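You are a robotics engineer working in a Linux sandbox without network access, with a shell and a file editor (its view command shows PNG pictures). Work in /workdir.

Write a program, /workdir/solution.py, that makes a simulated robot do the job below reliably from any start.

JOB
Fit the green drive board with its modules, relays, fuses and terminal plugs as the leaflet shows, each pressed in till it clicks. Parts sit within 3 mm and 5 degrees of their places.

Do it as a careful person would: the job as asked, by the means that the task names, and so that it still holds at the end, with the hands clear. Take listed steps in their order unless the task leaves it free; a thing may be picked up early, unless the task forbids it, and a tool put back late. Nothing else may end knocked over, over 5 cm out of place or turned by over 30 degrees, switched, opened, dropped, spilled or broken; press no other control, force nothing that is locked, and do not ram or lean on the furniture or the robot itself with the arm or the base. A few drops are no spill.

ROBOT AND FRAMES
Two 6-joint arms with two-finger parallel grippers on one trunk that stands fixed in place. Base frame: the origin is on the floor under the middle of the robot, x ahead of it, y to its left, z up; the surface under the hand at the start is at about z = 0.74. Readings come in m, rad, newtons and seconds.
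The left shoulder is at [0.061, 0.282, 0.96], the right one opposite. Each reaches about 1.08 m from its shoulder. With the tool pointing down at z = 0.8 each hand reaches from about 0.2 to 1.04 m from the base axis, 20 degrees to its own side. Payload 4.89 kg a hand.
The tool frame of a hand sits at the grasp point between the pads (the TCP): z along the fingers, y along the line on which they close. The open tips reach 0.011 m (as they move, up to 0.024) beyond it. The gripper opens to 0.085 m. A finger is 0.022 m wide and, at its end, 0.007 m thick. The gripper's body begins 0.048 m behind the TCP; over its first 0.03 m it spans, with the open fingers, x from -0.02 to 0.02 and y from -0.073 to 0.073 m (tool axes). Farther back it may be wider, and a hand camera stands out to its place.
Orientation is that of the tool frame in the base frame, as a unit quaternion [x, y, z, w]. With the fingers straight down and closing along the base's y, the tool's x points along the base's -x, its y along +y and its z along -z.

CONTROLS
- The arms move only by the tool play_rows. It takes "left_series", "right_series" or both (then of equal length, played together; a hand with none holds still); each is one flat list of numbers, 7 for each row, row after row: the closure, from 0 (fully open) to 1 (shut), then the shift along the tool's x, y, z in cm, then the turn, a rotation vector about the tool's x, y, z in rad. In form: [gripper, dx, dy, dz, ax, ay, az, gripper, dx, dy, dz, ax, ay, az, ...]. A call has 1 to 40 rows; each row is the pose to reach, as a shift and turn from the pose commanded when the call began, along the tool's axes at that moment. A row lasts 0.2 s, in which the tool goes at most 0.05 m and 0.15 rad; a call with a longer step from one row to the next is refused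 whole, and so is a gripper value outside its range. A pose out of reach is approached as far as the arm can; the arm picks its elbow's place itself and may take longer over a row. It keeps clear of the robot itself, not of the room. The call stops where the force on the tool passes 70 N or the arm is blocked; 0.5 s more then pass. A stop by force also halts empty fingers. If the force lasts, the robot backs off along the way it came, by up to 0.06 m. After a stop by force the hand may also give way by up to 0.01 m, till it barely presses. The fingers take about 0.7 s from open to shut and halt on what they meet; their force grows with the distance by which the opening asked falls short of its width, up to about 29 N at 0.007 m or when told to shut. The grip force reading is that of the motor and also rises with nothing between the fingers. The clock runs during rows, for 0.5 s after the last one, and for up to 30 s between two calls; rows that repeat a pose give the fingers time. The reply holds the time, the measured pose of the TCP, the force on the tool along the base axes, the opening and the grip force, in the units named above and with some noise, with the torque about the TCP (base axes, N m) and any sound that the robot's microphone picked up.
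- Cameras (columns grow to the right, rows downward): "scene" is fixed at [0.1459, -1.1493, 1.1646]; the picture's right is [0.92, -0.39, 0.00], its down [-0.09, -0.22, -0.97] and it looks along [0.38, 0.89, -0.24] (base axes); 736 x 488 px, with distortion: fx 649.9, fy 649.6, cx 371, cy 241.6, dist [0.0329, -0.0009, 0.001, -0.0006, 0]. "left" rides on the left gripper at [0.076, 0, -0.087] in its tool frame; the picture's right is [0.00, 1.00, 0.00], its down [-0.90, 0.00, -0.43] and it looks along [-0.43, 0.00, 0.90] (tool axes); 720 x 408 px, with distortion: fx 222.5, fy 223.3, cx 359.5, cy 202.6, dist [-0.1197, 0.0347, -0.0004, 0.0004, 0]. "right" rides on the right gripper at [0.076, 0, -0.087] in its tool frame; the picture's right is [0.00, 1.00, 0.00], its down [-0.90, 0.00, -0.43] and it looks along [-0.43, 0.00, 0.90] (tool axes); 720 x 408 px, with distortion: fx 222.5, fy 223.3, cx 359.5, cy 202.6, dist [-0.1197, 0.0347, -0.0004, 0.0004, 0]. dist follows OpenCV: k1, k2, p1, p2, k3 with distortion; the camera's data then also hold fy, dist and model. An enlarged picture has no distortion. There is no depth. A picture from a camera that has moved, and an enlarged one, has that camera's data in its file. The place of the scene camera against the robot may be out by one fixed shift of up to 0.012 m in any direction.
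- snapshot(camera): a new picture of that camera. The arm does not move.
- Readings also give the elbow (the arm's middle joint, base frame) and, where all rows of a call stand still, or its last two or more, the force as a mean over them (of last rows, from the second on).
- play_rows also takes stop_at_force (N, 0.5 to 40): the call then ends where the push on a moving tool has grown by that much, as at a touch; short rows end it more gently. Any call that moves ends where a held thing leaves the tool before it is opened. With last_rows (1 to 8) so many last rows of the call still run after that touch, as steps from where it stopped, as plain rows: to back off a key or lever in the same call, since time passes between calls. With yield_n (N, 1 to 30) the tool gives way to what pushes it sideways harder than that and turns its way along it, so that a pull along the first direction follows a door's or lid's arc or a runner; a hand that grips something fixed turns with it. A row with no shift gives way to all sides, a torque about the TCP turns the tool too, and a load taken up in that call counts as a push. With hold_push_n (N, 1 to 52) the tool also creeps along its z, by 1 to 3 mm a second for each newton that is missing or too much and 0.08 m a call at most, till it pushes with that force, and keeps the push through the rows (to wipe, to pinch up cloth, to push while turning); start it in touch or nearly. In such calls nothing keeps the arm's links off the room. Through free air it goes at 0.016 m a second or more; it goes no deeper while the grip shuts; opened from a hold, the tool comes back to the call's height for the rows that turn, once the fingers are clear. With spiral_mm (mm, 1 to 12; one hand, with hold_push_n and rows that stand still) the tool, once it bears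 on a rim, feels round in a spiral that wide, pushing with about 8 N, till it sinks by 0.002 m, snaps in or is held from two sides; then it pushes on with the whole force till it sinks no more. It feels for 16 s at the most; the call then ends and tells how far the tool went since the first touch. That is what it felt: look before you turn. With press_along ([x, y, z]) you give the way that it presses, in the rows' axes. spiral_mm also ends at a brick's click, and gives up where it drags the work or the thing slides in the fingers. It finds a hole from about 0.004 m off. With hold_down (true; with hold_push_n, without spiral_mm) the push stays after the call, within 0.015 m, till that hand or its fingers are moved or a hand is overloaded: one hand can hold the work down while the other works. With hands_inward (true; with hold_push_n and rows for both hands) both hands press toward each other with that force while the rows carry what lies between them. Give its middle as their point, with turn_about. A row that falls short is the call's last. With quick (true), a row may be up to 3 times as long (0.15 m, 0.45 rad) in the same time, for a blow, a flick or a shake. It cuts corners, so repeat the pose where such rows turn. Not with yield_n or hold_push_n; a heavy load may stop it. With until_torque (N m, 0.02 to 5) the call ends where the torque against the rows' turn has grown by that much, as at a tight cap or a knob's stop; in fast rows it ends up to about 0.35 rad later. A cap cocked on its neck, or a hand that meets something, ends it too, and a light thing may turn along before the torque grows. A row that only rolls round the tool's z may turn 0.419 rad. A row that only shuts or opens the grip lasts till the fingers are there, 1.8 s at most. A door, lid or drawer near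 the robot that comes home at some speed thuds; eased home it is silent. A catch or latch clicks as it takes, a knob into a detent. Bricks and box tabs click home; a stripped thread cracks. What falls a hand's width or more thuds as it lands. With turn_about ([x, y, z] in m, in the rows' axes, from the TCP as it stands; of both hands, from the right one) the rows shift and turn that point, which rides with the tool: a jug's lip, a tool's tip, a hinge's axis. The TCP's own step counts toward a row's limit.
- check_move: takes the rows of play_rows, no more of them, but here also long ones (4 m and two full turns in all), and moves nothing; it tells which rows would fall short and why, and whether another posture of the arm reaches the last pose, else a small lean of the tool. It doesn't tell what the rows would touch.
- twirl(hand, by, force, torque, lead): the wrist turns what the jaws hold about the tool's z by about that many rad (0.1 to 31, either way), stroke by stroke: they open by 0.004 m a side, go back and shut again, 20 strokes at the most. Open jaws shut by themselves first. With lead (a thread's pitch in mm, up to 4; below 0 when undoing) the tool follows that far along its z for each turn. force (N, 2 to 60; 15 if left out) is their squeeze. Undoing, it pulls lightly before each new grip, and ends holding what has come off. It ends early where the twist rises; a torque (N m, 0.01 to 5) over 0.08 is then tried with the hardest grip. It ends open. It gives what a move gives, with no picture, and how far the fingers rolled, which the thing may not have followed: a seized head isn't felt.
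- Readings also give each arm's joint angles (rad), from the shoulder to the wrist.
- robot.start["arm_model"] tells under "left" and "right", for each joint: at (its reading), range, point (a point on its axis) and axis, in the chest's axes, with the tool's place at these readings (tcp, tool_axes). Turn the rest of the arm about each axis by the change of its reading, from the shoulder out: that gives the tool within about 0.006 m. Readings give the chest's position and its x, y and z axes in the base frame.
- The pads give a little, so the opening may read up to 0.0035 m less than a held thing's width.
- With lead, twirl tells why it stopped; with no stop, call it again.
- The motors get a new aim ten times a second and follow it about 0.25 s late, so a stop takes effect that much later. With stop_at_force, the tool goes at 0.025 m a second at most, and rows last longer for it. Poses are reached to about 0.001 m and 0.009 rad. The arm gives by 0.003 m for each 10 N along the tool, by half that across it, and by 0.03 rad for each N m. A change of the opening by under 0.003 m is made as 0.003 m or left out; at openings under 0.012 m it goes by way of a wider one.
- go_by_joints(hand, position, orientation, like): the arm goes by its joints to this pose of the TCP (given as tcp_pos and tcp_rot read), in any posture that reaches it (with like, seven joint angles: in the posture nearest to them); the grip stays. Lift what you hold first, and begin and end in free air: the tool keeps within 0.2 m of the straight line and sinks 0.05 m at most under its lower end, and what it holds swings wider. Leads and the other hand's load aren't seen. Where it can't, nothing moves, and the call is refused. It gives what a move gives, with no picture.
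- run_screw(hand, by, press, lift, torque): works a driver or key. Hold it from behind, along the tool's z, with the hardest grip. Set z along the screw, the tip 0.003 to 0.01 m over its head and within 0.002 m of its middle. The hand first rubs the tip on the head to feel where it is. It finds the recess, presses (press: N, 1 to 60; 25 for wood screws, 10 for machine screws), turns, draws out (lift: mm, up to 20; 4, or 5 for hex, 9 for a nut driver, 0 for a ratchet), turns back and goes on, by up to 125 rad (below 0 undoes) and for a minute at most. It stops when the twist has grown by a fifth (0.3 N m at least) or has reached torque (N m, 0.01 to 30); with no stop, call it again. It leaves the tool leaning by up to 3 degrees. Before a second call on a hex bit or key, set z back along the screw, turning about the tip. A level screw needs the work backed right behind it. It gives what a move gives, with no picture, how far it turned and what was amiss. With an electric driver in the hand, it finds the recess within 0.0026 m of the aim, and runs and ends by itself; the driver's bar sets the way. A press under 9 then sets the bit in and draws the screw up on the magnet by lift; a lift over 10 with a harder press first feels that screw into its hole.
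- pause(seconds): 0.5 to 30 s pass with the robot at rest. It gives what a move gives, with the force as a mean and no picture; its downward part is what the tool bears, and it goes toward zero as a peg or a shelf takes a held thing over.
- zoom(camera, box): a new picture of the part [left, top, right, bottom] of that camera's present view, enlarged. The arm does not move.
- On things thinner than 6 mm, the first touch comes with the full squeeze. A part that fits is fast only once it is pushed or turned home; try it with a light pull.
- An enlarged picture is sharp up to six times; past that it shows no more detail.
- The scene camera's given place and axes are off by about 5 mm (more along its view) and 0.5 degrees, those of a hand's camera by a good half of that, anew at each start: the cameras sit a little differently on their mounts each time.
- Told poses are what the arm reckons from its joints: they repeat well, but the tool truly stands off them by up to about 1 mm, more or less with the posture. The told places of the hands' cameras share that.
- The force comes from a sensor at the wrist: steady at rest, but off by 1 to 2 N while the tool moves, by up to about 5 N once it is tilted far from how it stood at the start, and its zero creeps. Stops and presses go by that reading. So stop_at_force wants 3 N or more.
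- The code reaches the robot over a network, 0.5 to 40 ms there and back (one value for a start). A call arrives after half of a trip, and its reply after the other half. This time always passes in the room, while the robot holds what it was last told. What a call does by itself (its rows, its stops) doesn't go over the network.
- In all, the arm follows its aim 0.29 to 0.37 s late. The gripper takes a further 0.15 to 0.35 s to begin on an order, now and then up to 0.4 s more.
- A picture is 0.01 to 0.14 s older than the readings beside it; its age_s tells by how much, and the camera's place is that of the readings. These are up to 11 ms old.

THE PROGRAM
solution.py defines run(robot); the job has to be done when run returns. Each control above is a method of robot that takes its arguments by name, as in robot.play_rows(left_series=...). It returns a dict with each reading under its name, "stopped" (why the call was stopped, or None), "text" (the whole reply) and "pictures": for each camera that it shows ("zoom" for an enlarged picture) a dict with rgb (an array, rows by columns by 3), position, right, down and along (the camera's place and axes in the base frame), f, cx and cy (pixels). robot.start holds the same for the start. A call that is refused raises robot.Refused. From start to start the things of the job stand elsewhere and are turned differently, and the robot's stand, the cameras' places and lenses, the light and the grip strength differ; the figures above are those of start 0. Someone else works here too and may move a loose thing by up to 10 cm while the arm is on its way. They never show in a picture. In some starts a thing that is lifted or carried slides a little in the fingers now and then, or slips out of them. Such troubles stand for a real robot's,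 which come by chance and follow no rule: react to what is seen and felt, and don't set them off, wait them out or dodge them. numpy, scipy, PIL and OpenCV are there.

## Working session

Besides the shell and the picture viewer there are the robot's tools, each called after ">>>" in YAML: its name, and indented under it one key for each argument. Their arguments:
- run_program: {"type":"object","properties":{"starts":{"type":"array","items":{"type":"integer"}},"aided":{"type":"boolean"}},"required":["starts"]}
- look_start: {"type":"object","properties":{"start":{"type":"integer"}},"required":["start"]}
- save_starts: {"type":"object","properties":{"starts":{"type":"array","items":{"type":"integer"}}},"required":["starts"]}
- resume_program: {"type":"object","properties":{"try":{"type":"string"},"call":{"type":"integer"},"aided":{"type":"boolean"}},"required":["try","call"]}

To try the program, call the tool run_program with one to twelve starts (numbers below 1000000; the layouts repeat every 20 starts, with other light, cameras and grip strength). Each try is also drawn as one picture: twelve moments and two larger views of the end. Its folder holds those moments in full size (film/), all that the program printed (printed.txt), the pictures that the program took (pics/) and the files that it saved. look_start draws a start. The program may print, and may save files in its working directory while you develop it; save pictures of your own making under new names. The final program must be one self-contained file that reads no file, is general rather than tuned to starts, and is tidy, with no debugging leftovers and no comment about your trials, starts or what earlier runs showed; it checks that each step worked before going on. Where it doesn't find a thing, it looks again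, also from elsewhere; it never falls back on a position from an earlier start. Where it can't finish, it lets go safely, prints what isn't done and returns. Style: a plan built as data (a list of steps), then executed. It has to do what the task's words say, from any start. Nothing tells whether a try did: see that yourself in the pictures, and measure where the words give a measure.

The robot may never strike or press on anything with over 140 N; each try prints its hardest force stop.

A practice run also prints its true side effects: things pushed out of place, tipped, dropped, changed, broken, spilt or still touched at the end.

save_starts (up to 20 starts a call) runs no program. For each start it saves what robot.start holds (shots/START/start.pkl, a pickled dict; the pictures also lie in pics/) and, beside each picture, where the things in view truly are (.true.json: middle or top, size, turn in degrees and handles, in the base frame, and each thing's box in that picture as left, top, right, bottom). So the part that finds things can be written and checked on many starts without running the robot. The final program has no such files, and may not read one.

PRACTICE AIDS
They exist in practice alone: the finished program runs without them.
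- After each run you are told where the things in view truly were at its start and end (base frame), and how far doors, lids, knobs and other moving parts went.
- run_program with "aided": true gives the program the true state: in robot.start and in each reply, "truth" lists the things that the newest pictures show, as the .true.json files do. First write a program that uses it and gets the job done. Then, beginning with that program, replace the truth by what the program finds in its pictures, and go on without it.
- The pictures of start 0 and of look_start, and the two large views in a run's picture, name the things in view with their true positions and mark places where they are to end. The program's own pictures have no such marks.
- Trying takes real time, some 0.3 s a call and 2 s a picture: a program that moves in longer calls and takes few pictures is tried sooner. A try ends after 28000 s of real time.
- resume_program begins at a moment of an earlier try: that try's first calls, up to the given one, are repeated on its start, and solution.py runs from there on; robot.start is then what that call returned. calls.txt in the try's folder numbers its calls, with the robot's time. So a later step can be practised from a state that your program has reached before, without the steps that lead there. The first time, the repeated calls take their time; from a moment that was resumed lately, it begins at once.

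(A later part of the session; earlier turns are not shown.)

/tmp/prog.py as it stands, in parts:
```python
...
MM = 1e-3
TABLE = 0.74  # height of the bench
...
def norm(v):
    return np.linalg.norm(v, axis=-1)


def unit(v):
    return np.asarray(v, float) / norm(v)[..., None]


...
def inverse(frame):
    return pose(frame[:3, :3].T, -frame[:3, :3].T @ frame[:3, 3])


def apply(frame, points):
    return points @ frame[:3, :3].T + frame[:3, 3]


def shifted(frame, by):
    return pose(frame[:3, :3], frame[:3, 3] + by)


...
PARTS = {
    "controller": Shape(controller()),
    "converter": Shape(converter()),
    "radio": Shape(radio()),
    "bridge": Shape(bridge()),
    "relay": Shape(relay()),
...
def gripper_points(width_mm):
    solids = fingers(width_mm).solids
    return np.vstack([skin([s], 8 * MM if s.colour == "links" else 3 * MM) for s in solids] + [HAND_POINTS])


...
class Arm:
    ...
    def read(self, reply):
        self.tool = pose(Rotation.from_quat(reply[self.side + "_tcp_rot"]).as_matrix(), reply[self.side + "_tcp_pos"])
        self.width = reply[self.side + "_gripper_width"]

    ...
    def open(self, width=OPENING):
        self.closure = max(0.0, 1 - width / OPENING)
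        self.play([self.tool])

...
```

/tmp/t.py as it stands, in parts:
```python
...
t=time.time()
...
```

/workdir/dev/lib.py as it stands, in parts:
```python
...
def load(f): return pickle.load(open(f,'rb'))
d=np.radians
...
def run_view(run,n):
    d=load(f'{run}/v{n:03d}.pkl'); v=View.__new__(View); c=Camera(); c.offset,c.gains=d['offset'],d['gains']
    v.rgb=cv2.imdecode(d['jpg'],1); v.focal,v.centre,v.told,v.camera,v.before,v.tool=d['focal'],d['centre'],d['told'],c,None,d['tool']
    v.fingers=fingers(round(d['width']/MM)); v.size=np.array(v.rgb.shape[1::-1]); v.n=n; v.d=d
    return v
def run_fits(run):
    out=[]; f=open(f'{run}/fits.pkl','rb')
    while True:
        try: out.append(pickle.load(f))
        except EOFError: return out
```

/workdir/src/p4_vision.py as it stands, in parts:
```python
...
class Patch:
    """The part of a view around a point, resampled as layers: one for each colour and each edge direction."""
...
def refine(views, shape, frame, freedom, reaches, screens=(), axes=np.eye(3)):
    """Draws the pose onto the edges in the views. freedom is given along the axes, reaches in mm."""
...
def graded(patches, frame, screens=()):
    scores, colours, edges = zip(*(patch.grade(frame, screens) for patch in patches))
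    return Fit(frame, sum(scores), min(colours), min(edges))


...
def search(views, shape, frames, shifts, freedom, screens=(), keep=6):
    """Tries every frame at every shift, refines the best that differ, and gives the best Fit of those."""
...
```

```bash
cd /workdir/dev; cat > t_gl2.py <<'EOF'
from lib import *
import re
for run in sorted(glob.glob('/workdir/runs/'+sys.argv[1])):
    F=run_fits(run); log=open(run+'/log.txt').read().split('\n')
    for i,(ns,k,T,w) in enumerate(F):
        if w=='glance' and not (F[i+1][3]=='glance' and F[i+1][0]==ns):
            v=run_view(run,ns[0]); sh=PARTS[k]
            if T[2,2]>0.9 or -v.tool[2,2]>0.9: continue
            nx=[(n2,T2) for n2,k2,T2,w2 in F[i:] if w2=='nominal'][0]; v2=run_view(run,nx[0][0]); ax=v2.tool[:3,:3]
            if nx[0][0]!=ns[0]+1: continue
            H=max((refine([v2],sh,shifted(nx[1],nx[1][:3,2]*dz*MM),(2*MM,)*3+(0.01,)*3,(1.5,1,0.8,0.6,0.5),axes=ax) for dz in (-2,0,2)),key=lambda H:graded([Patch(v2,sh,H[:3,3],0.01)],H).edges)
            dh=T[:3,:3]@(inverse(nx[1])@H)[:3,3]*1e3; s=-v.tool[:3,2].copy(); s[2]=0; s=unit(s)
            tool=T@inverse(nx[1])@v2.tool
            L=[l for l in log if f' v{ns[0]} ' in l and 'rows' in l]; p=np.array(re.search(r'\} \[(.*?)\]',L[-1])[1].split(),float); dd=tool[:3,3]*1e3-p
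            wd=v2.d['width']; low=apply(tool,gripper_points(round(wd/MM)))[:,2].min()
            sh_=np.array([0.06,0.42*(1 if v.d['side']=='left' else -1),0]); rad=T[:3,3]-sh_; rad[2]=0
            print(run[-1],ns[0],k[:8].ljust(8),v.d['side'][0],'shift to gripper %.1f up %.1f'%(dh@s,dh[2]),'| shut-feel: to %.1f up %.1f'%(dd@s,dd[2]),'low %.1f w %.1f'%((low-TABLE)*1e3,wd*1e3),'radial %.1f r %.2f'%(s@unit(rad),norm(rad)),len(L),re.search(r'\] (\[.*?\])',L[-1].split('}')[1])[1],'part z.s %.1f'%(T[:3,2]@s))
EOF
python3 t_gl2.py '016_*' | sort -k8 -n
```

```text
1 89 relay    l shift to gripper -0.1 up 0.5 | shut-feel: to 0.1 up 0.4 low 2.8 w 26.1 radial -0.2 r 0.57 1 [0.3, 1.7, 1.3] part z.s 1.0
0 110 pink fus l shift to gripper 0.0 up 0.6 | shut-feel: to -0.0 up -0.1 low 2.7 w 27.9 radial -0.6 r 0.93 1 [0.7, 0.4, -0.6] part z.s 1.0
0 122 yellow f r shift to gripper 1.4 up -0.3 | shut-feel: to 0.0 up -0.1 low 1.8 w 27.9 radial 0.4 r 0.46 2 [1.2, -0.3, 1.0] part z.s 1.0
0 134 yellow f r shift to gripper 1.3 up 0.4 | shut-feel: to 0.0 up -0.1 low 1.7 w 27.9 radial 0.9 r 0.61 1 [0.7, -0.3, -0.1] part z.s 1.0
0 155 yellow f r shift to gripper 1.4 up 0.2 | shut-feel: to -0.0 up 0.0 low 14.3 w 29.1 radial 1.0 r 0.70 2 [0.4, 0.3, -0.4] part z.s 1.0
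0 167 yellow f r shift to gripper -0.1 up -0.1 | shut-feel: to -0.1 up 0.0 low 2.9 w 27.9 radial -0.6 r 0.63 1 [0.8, -0.9, 2.0] part z.s 1.0
0 184 orange p r shift to gripper 1.9 up 0.1 | shut-feel: to 0.1 up 0.1 low 2.0 w 24.8 radial -0.3 r 0.86 1 [0.1, 0.3, 0.1] part z.s 1.0
0 196 green pl r shift to gripper 2.1 up 0.1 | shut-feel: to -0.1 up -0.0 low 2.0 w 17.0 radial -0.5 r 0.73 1 [0.4, 0.1, 0.8] part z.s 1.0
0 208 green pl r shift to gripper 0.2 up -0.1 | shut-feel: to 0.0 up 0.1 low 2.1 w 17.0 radial 0.4 r 0.63 1 [-0.1, 0.8, -1.4] part z.s 1.0
1 101 pink fus r shift to gripper 2.3 up 0.3 | shut-feel: to -0.1 up 0.1 low 1.8 w 28.1 radial -0.2 r 0.59 1 [-1.2, 0.1, 2.2] part z.s 1.0
1 113 pink fus r shift to gripper 2.1 up -0.2 | shut-feel: to -0.0 up -0.1 low 1.7 w 28.1 radial 0.1 r 0.69 1 [-0.4, -0.5, 2.4] part z.s 1.0
1 131 yellow f r shift to gripper 2.1 up 0.4 | shut-feel: to -0.0 up 0.0 low 1.4 w 28.1 radial -0.7 r 0.66 1 [-1.3, 1.9, 0.3] part z.s 1.0
1 149 orange p l shift to gripper -0.1 up 0.4 | shut-feel: to -0.0 up -0.0 low 2.1 w 25.0 radial -0.5 r 0.64 1 [-0.3, 1.3, 1.7] part z.s 1.0
1 163 green pl r shift to gripper 0.2 up -0.2 | shut-feel: to 0.0 up -0.1 low 2.0 w 17.2 radial 0.4 r 0.65 1 [0.9, -1.4, -1.1] part z.s 1.0
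1 175 green pl l shift to gripper -0.4 up 0.3 | shut-feel: to 0.1 up 0.0 low 2.1 w 17.2 radial -0.7 r 0.72 1 [-1.2, -1.0, 0.4] part z.s 1.0
2 108 yellow f r shift to gripper 0.5 up 0.4 | shut-feel: to 0.2 up -1.0 low 0.9 w 28.0 radial -0.3 r 0.65 1 [-0.9, -1.3, 0.7] part z.s 1.0
2 134 orange p l shift to gripper 0.0 up 0.1 | shut-feel: to 0.0 up 0.1 low 2.1 w 24.9 radial 1.0 r 0.47 1 [-3.8, 2.1, 3.5] part z.s 1.0
2 153 green pl l shift to gripper 0.1 up 0.3 | shut-feel: to -0.0 up 0.0 low 1.5 w 17.1 radial 0.4 r 0.72 1 [-2.4, -0.7, 1.5] part z.s 1.0
2 183 green pl l shift to gripper 0.2 up -0.3 | shut-feel: to 0.0 up -0.0 low 2.7 w 17.1 radial -0.1 r 0.74 1 [0.9, 1.2, -0.9] part z.s 1.0
2 79 relay    r shift to gripper 0.0 up -0.0 | shut-feel: to -0.0 up 0.1 low 2.0 w 26.0 radial 0.4 r 0.67 1 [-0.4, 0.9, 0.5] part z.s 1.0
2 96 pink fus r shift to gripper -1.9 up -0.3 | shut-feel: to -0.0 up 0.1 low 1.1 w 28.0 radial 0.8 r 0.50 1 [0.2, 0.8, 1.6] part z.s 1.0
3 126 pink fus r shift to gripper -0.4 up -0.2 | shut-feel: to 0.0 up -0.0 low 2.2 w 28.0 radial -0.1 r 0.77 1 [1.1, -0.2, -0.5] part z.s 1.0
3 136 pink fus r shift to gripper 0.4 up -0.2 | shut-feel: to -0.0 up 0.0 low 1.5 w 28.0 radial 1.0 r 0.56 1 [-1.7, 0.0, -2.8] part z.s 1.0
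3 150 yellow f r shift to gripper 2.0 up 0.4 | shut-feel: to -0.0 up -0.1 low 0.9 w 28.0 radial 0.7 r 0.34 1 [-2.0, -0.2, -2.2] part z.s 1.0
3 162 orange p r shift to gripper 0.1 up -0.4 | shut-feel: to 0.0 up -0.0 low 2.1 w 24.8 radial 0.0 r 0.62 1 [-0.8, 0.2, -2.4] part z.s 1.0
3 174 green pl r shift to gripper 2.1 up -0.2 | shut-feel: to 0.0 up -0.0 low 2.1 w 17.3 radial -0.9 r 0.75 1 [0.2, -0.6, -0.8] part z.s 1.0
3 186 green pl r shift to gripper 1.9 up 0.1 | shut-feel: to -0.0 up -0.1 low 2.3 w 17.3 radial -0.0 r 0.66 1 [-1.6, 0.0, -2.2] part z.s 1.0
0 33 radio    l shift to gripper 0.1 up 0.3 | shut-feel: to -0.1 up 0.1 low 2.0 w 27.9 radial 0.0 r 0.73 1 [1.1, 0.8, -0.8] part z.s 1.0
3 84 relay    r shift to gripper 0.1 up 0.1 | shut-feel: to 0.1 up 0.1 low 2.8 w 25.9 radial 1.0 r 0.61 1 [-1.5, 0.4, -2.0] part z.s 1.0
0 46 radio    l shift to gripper 0.2 up 0.4 | shut-feel: to -0.0 up 0.1 low 1.7 w 27.9 radial -0.6 r 0.46 1 [-0.2, 1.0, -0.7] part z.s 1.0
0 93 relay    r shift to gripper 0.2 up -0.0 | shut-feel: to 0.0 up 0.1 low 2.2 w 26.0 radial -0.7 r 0.69 1 [1.3, -0.6, 2.3] part z.s 1.0
1 40 radio    l shift to gripper 0.2 up 0.3 | shut-feel: to -0.0 up -0.0 low 2.7 w 28.1 radial -0.3 r 0.76 1 [-1.4, -0.5, 1.0] part z.s 0.8
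3 38 radio    r shift to gripper 0.2 up -0.0 | shut-feel: to 0.1 up 0.2 low 2.2 w 28.0 radial 0.2 r 0.61 1 [0.0, -0.1, -0.9] part z.s 0.8
1 35 radio    l shift to gripper 0.3 up 0.3 | shut-feel: to -0.0 up 0.1 low 2.5 w 28.1 radial -1.0 r 0.75 1 [-0.1, -0.9, 0.8] part z.s 1.0
2 41 radio    l shift to gripper 0.3 up -0.2 | shut-feel: to -0.0 up 0.1 low 2.5 w 28.0 radial 0.4 r 0.69 1 [-2.8, 0.3, 2.8] part z.s 0.8
3 33 radio    l shift to gripper 0.3 up 0.4 | shut-feel: to -0.1 up -0.0 low 2.6 w 28.0 radial 1.0 r 0.48 1 [-0.1, -0.4, 1.3] part z.s 1.0
2 67 relay    r shift to gripper 0.6 up 0.1 | shut-feel: to 0.0 up 0.1 low 2.2 w 26.0 radial 0.9 r 0.55 1 [-0.5, 0.0, 1.6] part z.s 1.0
3 77 relay    r shift to gripper 1.2 up 0.1 | shut-feel: to -0.0 up 0.2 low 3.2 w 25.9 radial -0.8 r 0.75 1 [1.2, 0.1, 0.0] part z.s 1.0
0 81 relay    r shift to gripper 1.7 up 0.0 | shut-feel: to 0.1 up 0.2 low 2.4 w 26.0 radial -0.4 r 0.80 1 [-0.3, 0.7, 0.1] part z.s 1.0
1 71 relay    r shift to gripper 2.3 up 0.1 | shut-feel: to -0.0 up 0.2 low 13.5 w 26.1 radial 0.0 r 0.83 1 [-0.3, -0.2, 2.6] part z.s 1.0
```

```bash
cd /workdir/dev; cat > t_told.py <<'EOF'
from lib import *
for run in sorted(glob.glob('/workdir/runs/'+sys.argv[1])):
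    M={}; out=[]
    for n in range(1,len(glob.glob(run+'/v*.pkl'))+1):
        d=load(f'{run}/v{n:03d}.pkl'); M.setdefault(d['side'],[]).append((n,d['who'],inverse(d['tool'])@d['told'],d['tool']))
    for side,L in M.items():
        med=np.median([m[:3,3] for _,_,m,_ in L],axis=0)
        print(run[-6:],side,med*1e3,[(n,w[:7],(t[:3,:3]@(m[:3,3]-med)*1e3).round(1).tolist()) for n,w,m,t in L if norm(m[:3,3]-med)>0.0005])
EOF
python3 t_told.py '016_*'
```

```text
start0 left [ 76.4395  -0.0208 -86.9392] [(17, 'look<in', [-0.5, -0.4, -0.2]), (33, 'glance<', [0.2, -0.3, 0.3]), (40, 'measure', [-0.4, 0.2, 0.4]), (41, 'look_un', [-0.4, 0.2, 0.4]), (42, 'measure', [-0.5, -0.3, -0.1]), (43, 'look_un', [-0.5, -0.2, -0.1]), (44, 'look<in', [-0.5, -0.1, 0.1]), (46, 'glance<', [-0.2, -0.3, -0.4]), (47, 'measure', [-0.3, -0.2, 0.4]), (54, 'look<se', [-0.4, -0.3, 0.1]), (56, 'measure', [-0.4, -0.3, 0.0]), (57, 'look_un', [-0.4, -0.3, 0.0]), (59, 'look<vi', [-0.4, 0.3, 0.0]), (70, 'measure', [-0.6, -0.1, 0.1]), (71, 'look_un', [-0.6, -0.1, 0.2]), (110, 'glance<', [-0.1, -0.4, 0.3])]
start0 right [ 76.3174  -0.1521 -87.6422] [(24, 'look<in', [-0.5, -0.2, -0.2]), (30, 'look<vi', [-0.5, 0.2, -0.6]), (81, 'glance<', [0.5, -0.7, 0.4]), (82, 'measure', [0.5, -0.6, 0.4]), (83, 'look_un', [0.5, -0.6, 0.4]), (86, 'glance<', [-0.6, -0.2, -0.2]), (92, 'look<se', [0.3, -0.5, -0.0]), (93, 'glance<', [0.2, 0.4, 0.5]), (94, 'measure', [0.6, -0.4, 0.2]), (95, 'look_un', [0.6, -0.4, 0.3]), (101, 'look<vi', [0.4, -0.3, 0.1]), (102, 'look<vi', [-0.4, -0.2, 0.2]), (103, 'look<in', [-0.5, -0.6, -0.1]), (122, 'glance<', [-0.7, 0.6, 0.1]), (123, 'measure', [0.8, -0.3, 0.5]), (124, 'look_un', [0.8, -0.3, 0.5]), (131, 'find_on', [-0.5, 0.1, -0.1]), (132, 'look<in', [-0.5, -0.3, -0.3]), (134, 'glance<', [-0.6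, -0.0, 0.5]), (139, 'measure', [0.4, -0.0, 0.5]), (140, 'look_un', [0.4, -0.0, 0.5]), (141, 'measure', [0.4, -0.4, -0.2]), (142, 'look_un', [0.4, -0.4, -0.2]), (143, 'look<in', [0.2, -0.3, -0.3]), (144, 'look<se', [-0.5, 0.2, -0.3]), (155, 'glance<', [-0.9, -0.5, 0.5]), (156, 'measure', [0.7, -0.3, 0.2]), (157, 'look_un', [0.7, -0.3, 0.2]), (161, 'look<se', [0.4, -0.5, 0.1]), (167, 'glance<', [-0.1, 0.2, 0.4]), (178, 'look<se', [0.5, 0.0, 0.3]), (180, 'measure', [-0.5, -0.3, -0.1]), (181, 'look_un', [-0.5, -0.3, 0.0]), (184, 'glance<', [0.9, -0.4, 0.1]), (190, 'measure', [-0.5, -0.2, 0.3]), (191, 'look_un', [-0.5, -0.2, 0.3]), (196, 'glance<', [0.5, -0.5, 0.0]), (197, 'measure', [-0.1, 0.4, 0.5]), (198, 'look_un', [-0.1, 0.4, 0.5]), (208, 'glance<', [-0.6, -1.0, 0.4]), (209, 'measure', [0.5, -0.5, -0.0]), (210, 'look_un', [0.5, -0.5, 0.1]), (218, 'glance<', [-0.0, -0.5, -0.2])]
start1 left [ 76.3485   0.041  -86.9349] [(15, 'look<vi', [-0.4, 0.3, 0.2]), (16, 'look<vi', [-0.1, 0.6, -0.0]), (28, 'glance<', [-0.3, -0.2, 0.3]), (29, 'measure', [-0.5, 0.4, -0.0]), (30, 'look_un', [-0.5, 0.4, -0.0]), (33, 'look<in', [-0.1, 0.7, 0.1]), (36, 'measure', [-0.4, 0.3, -0.0]), (37, 'look_un', [-0.4, 0.3, 0.1]), (41, 'measure', [-0.6, 0.2, 0.1]), (42, 'look_un', [-0.6, 0.2, 0.1]), (43, 'look<in', [-0.2, 0.3, -0.3]), (45, 'glance<', [-0.6, 0.4, 0.0]), (46, 'measure', [-0.6, 0.0, -0.0]), (47, 'look_un', [-0.6, 0.0, -0.0]), (49, 'look<vi', [-0.3, 0.4, -0.1]), (52, 'glance<', [-0.5, 0.1, 0.2]), (55, 'look<vi', [-0.2, 0.5, 0.0]), (89, 'glance<', [0.2, 0.4, -0.2]), (95, 'measure', [-0.0, 0.7, 0.0]), (96, 'look_un', [-0.0, 0.7, 0.0]), (169, 'measure', [-0.1, 0.3, -0.5]), (170, 'look_un', [-0.1, 0.3, -0.5]), (172, 'look<vi', [-0.3, 0.1, -0.5])]
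start1 right [ 76.3547   0.079  -87.5967] [(7, 'look<ca', [-0.5, -0.0, -0.3]), (9, 'look<ca', [-0.4, -0.2, 0.3]), (59, 'glance<', [-0.6, -0.1, 0.1]), (62, 'look<vi', [-0.5, 0.2, 0.2]), (64, 'look<in', [-0.5, -0.3, 0.3]), (67, 'measure', [-0.5, 0.2, 0.3]), (68, 'look_un', [-0.5, 0.1, 0.4]), (71, 'glance<', [-0.6, 0.6, -0.0]), (72, 'measure', [-0.0, -0.5, 0.5]), (73, 'look_un', [-0.0, -0.5, 0.6]), (74, 'look<in', [-0.5, 0.3, 0.1]), (77, 'measure', [-0.5, 0.5, 0.2]), (78, 'look_un', [-0.5, 0.5, 0.2]), (86, 'look<se', [-0.5, -0.1, 0.3]), (101, 'glance<', [-0.3, 0.5, 0.3]), (102, 'measure', [0.6, 0.3, 0.8]), (103, 'look_un', [0.6, 0.2, 0.8]), (104, 'measure', [-0.7, 0.4, -0.1]), (105, 'look_un', [-0.7, 0.5, -0.1]), (109, 'measure', [-0.5, -0.3, 0.3]), (110, 'look_un', [-0.5, -0.3, 0.3]), (113, 'glance<', [-0.4, 0.4, 0.3]), (114, 'measure', [0.8, 0.3, 0.6]), (115, 'look_un', [0.8, 0.3, 0.7]), (116, 'measure', [0.4, 0.2, 0.4]), (117, 'look_un', [0.4, 0.2, 0.4]), (125, 'measure', [-0.6, -0.2, 0.1]), (126, 'look_un', [-0.6, -0.2, 0.1]), (131, 'glance<', [-0.1, 0.7, 0.1]), (133, 'look_un', [0.1, -0.2, 0.5]), (136, 'measure', [0.6, -0.0, 0.3]), (137, 'look_un', [0.6, -0.1, 0.3]), (143, 'measure', [-0.6, 0.0, 0.4]), (144, 'look_un', [-0.6, 0.0, 0.4]), (145, 'look<vi', [-0.5, 0.0, 0.5]), (161, 'look<in', [-0.5, -0.1, -0.0]), (163, 'glance<', [-0.3, -0.6, 0.1]), (164, 'measure', [0.1, -0.2, 0.5]), (165, 'look_un', [0.1, -0.2, 0.6])]
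start2 left [ 76.4004   0.0574 -86.8924] [(15, 'look<vi', [-0.5, 0.0, -0.4]), (22, 'glance<', [-0.0, 0.4, 0.3]), (32, 'look<vi', [-0.0, 0.5, 0.3]), (42, 'measure', [-0.3, 0.5, 0.0]), (50, 'look<vi', [-0.1, 0.5, 0.1]), (78, 'look<se', [-0.2, 0.4, 0.1]), (82, 'look<in', [0.1, 0.1, -0.5]), (119, 'survey<', [-0.3, 0.4, -0.2]), (147, 'look<se', [-0.2, 0.5, -0.2]), (153, 'glance<', [-0.5, 0.1, -0.2]), (154, 'measure', [-0.5, 0.5, 0.1]), (155, 'look_un', [-0.5, 0.5, 0.1]), (174, 'survey<', [0.1, -0.2, 0.5]), (183, 'glance<', [-0.2, 0.4, 0.2])]
start2 right [ 76.3989   0.     -87.5   ] [(4, 'survey<', [-0.5, 0.1, -0.2]), (59, 'look<se', [-0.3, 0.5, 0.3]), (61, 'measure', [-0.5, -0.0, 0.0]), (62, 'look_un', [-0.5, -0.0, 0.0]), (67, 'glance<', [-0.4, -0.2, 0.3]), (68, 'measure', [0.2, -0.3, 0.4]), (69, 'look_un', [0.2, -0.3, 0.4]), (71, 'look<se', [-0.2, 0.5, 0.2]), (76, 'look<vi', [-0.3, -0.5, 0.2]), (79, 'glance<', [-0.1, -0.7, 0.4]), (80, 'measure', [-0.5, 0.4, 0.1]), (81, 'look_un', [-0.6, 0.4, 0.2]), (96, 'glance<', [-0.4, -0.5, 0.1]), (98, 'look_un', [0.0, 0.3, 0.4]), (107, 'look<se', [-0.2, -0.2, 0.5]), (108, 'glance<', [-0.7, 0.2, 0.3]), (109, 'measure', [0.2, -0.4, 0.3]), (110, 'look_un', [0.2, -0.4, 0.3]), (127, 'glance<', [-0.3, -0.1, -0.4]), (130, 'look<vi', [-0.5, 0.2, -0.1]), (131, 'look<vi', [-0.4, -0.5, 0.4]), (145, 'look<se', [-0.1, 0.5, 0.3])]
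start3 left [ 76.2182   0.0426 -86.8857] [(15, 'look<vi', [0.4, -0.3, -0.1]), (23, 'look<vi', [0.1, -0.1, -0.5])]
start3 right [ 76.127    0.1109 -87.4103] [(10, 'look<ca', [0.6, -0.1, 0.3]), (26, 'glance<', [0.0, -0.5, 0.2]), (27, 'measure', [-0.1, -0.5, 0.1]), (28, 'look_un', [-0.1, -0.5, 0.2]), (38, 'glance<', [0.0, 0.7, 0.1]), (39, 'measure', [0.7, 0.4, 0.1]), (40, 'look_un', [0.7, 0.4, 0.1]), (56, 'look<se', [0.5, 0.1, -0.0]), (71, 'measure', [0.6, 0.0, 0.1]), (72, 'look_un', [0.6, 0.0, 0.1]), (76, 'look<se', [0.1, 0.2, 0.4]), (77, 'glance<', [0.4, 0.7, 0.3]), (78, 'measure', [0.7, -0.2, 0.4]), (79, 'look_un', [0.7, -0.2, 0.5]), (84, 'glance<', [-0.4, 0.0, 0.7]), (88, 'look<se', [0.5, 0.3, -0.1]), (98, 'look<in', [0.4, 0.1, 0.4]), (99, 'look<se', [0.3, -0.1, 0.6]), (121, 'glance<', [0.5, 0.3, -0.0]), (122, 'measure', [0.5, -0.2, -0.1]), (123, 'look_un', [0.5, -0.2, -0.1]), (126, 'glance<', [-0.0, 0.5, 0.1]), (127, 'measure', [0.3, 0.4, 0.2]), (128, 'look_un', [0.3, 0.4, 0.2]), (131, 'glance<', [0.3, 0.1, 0.4]), (136, 'glance<', [-0.8, -0.1, 0.6]), (137, 'measure', [0.5, 0.1, 0.0]), (138, 'look_un', [0.5, 0.1, 0.1]), (139, 'measure', [0.6, 0.2, 0.1]), (140, 'look_un', [0.6, 0.2, 0.1]), (143, 'glance<', [0.3, 0.4, 0.0]), (151, 'measure', [0.6, 0.5, 0.6]), (152, 'look_un', [0.6, 0.5, 0.7]), (155, 'glance<', [0.4, -0.2, 0.3]), (159, 'look<vi', [0.4, -0.0, 0.4]), (162, 'glance<', [0.9, -0.3, 0.4]), (163, 'measure', [0.0, 0.7, -0.1]), (164, 'look_un', [0.0, 0.8, -0.1]), (170, 'look<vi', [0.7, -0.1, 0.3]), (174, 'glance<', [1.1, 0.1, 0.7]), (175, 'measure', [0.3, 0.6, 0.3]), (176, 'look_un', [0.3, 0.6, 0.3]), (182, 'look<vi', [-0.1, 0.7, 0.2]), (186, 'glance<', [0.4, -0.5, 0.5]), (189, 'look<in', [0.6, -0.2, -0.2]), (191, 'glance<', [0.0, 0.5, 0.1])]
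```

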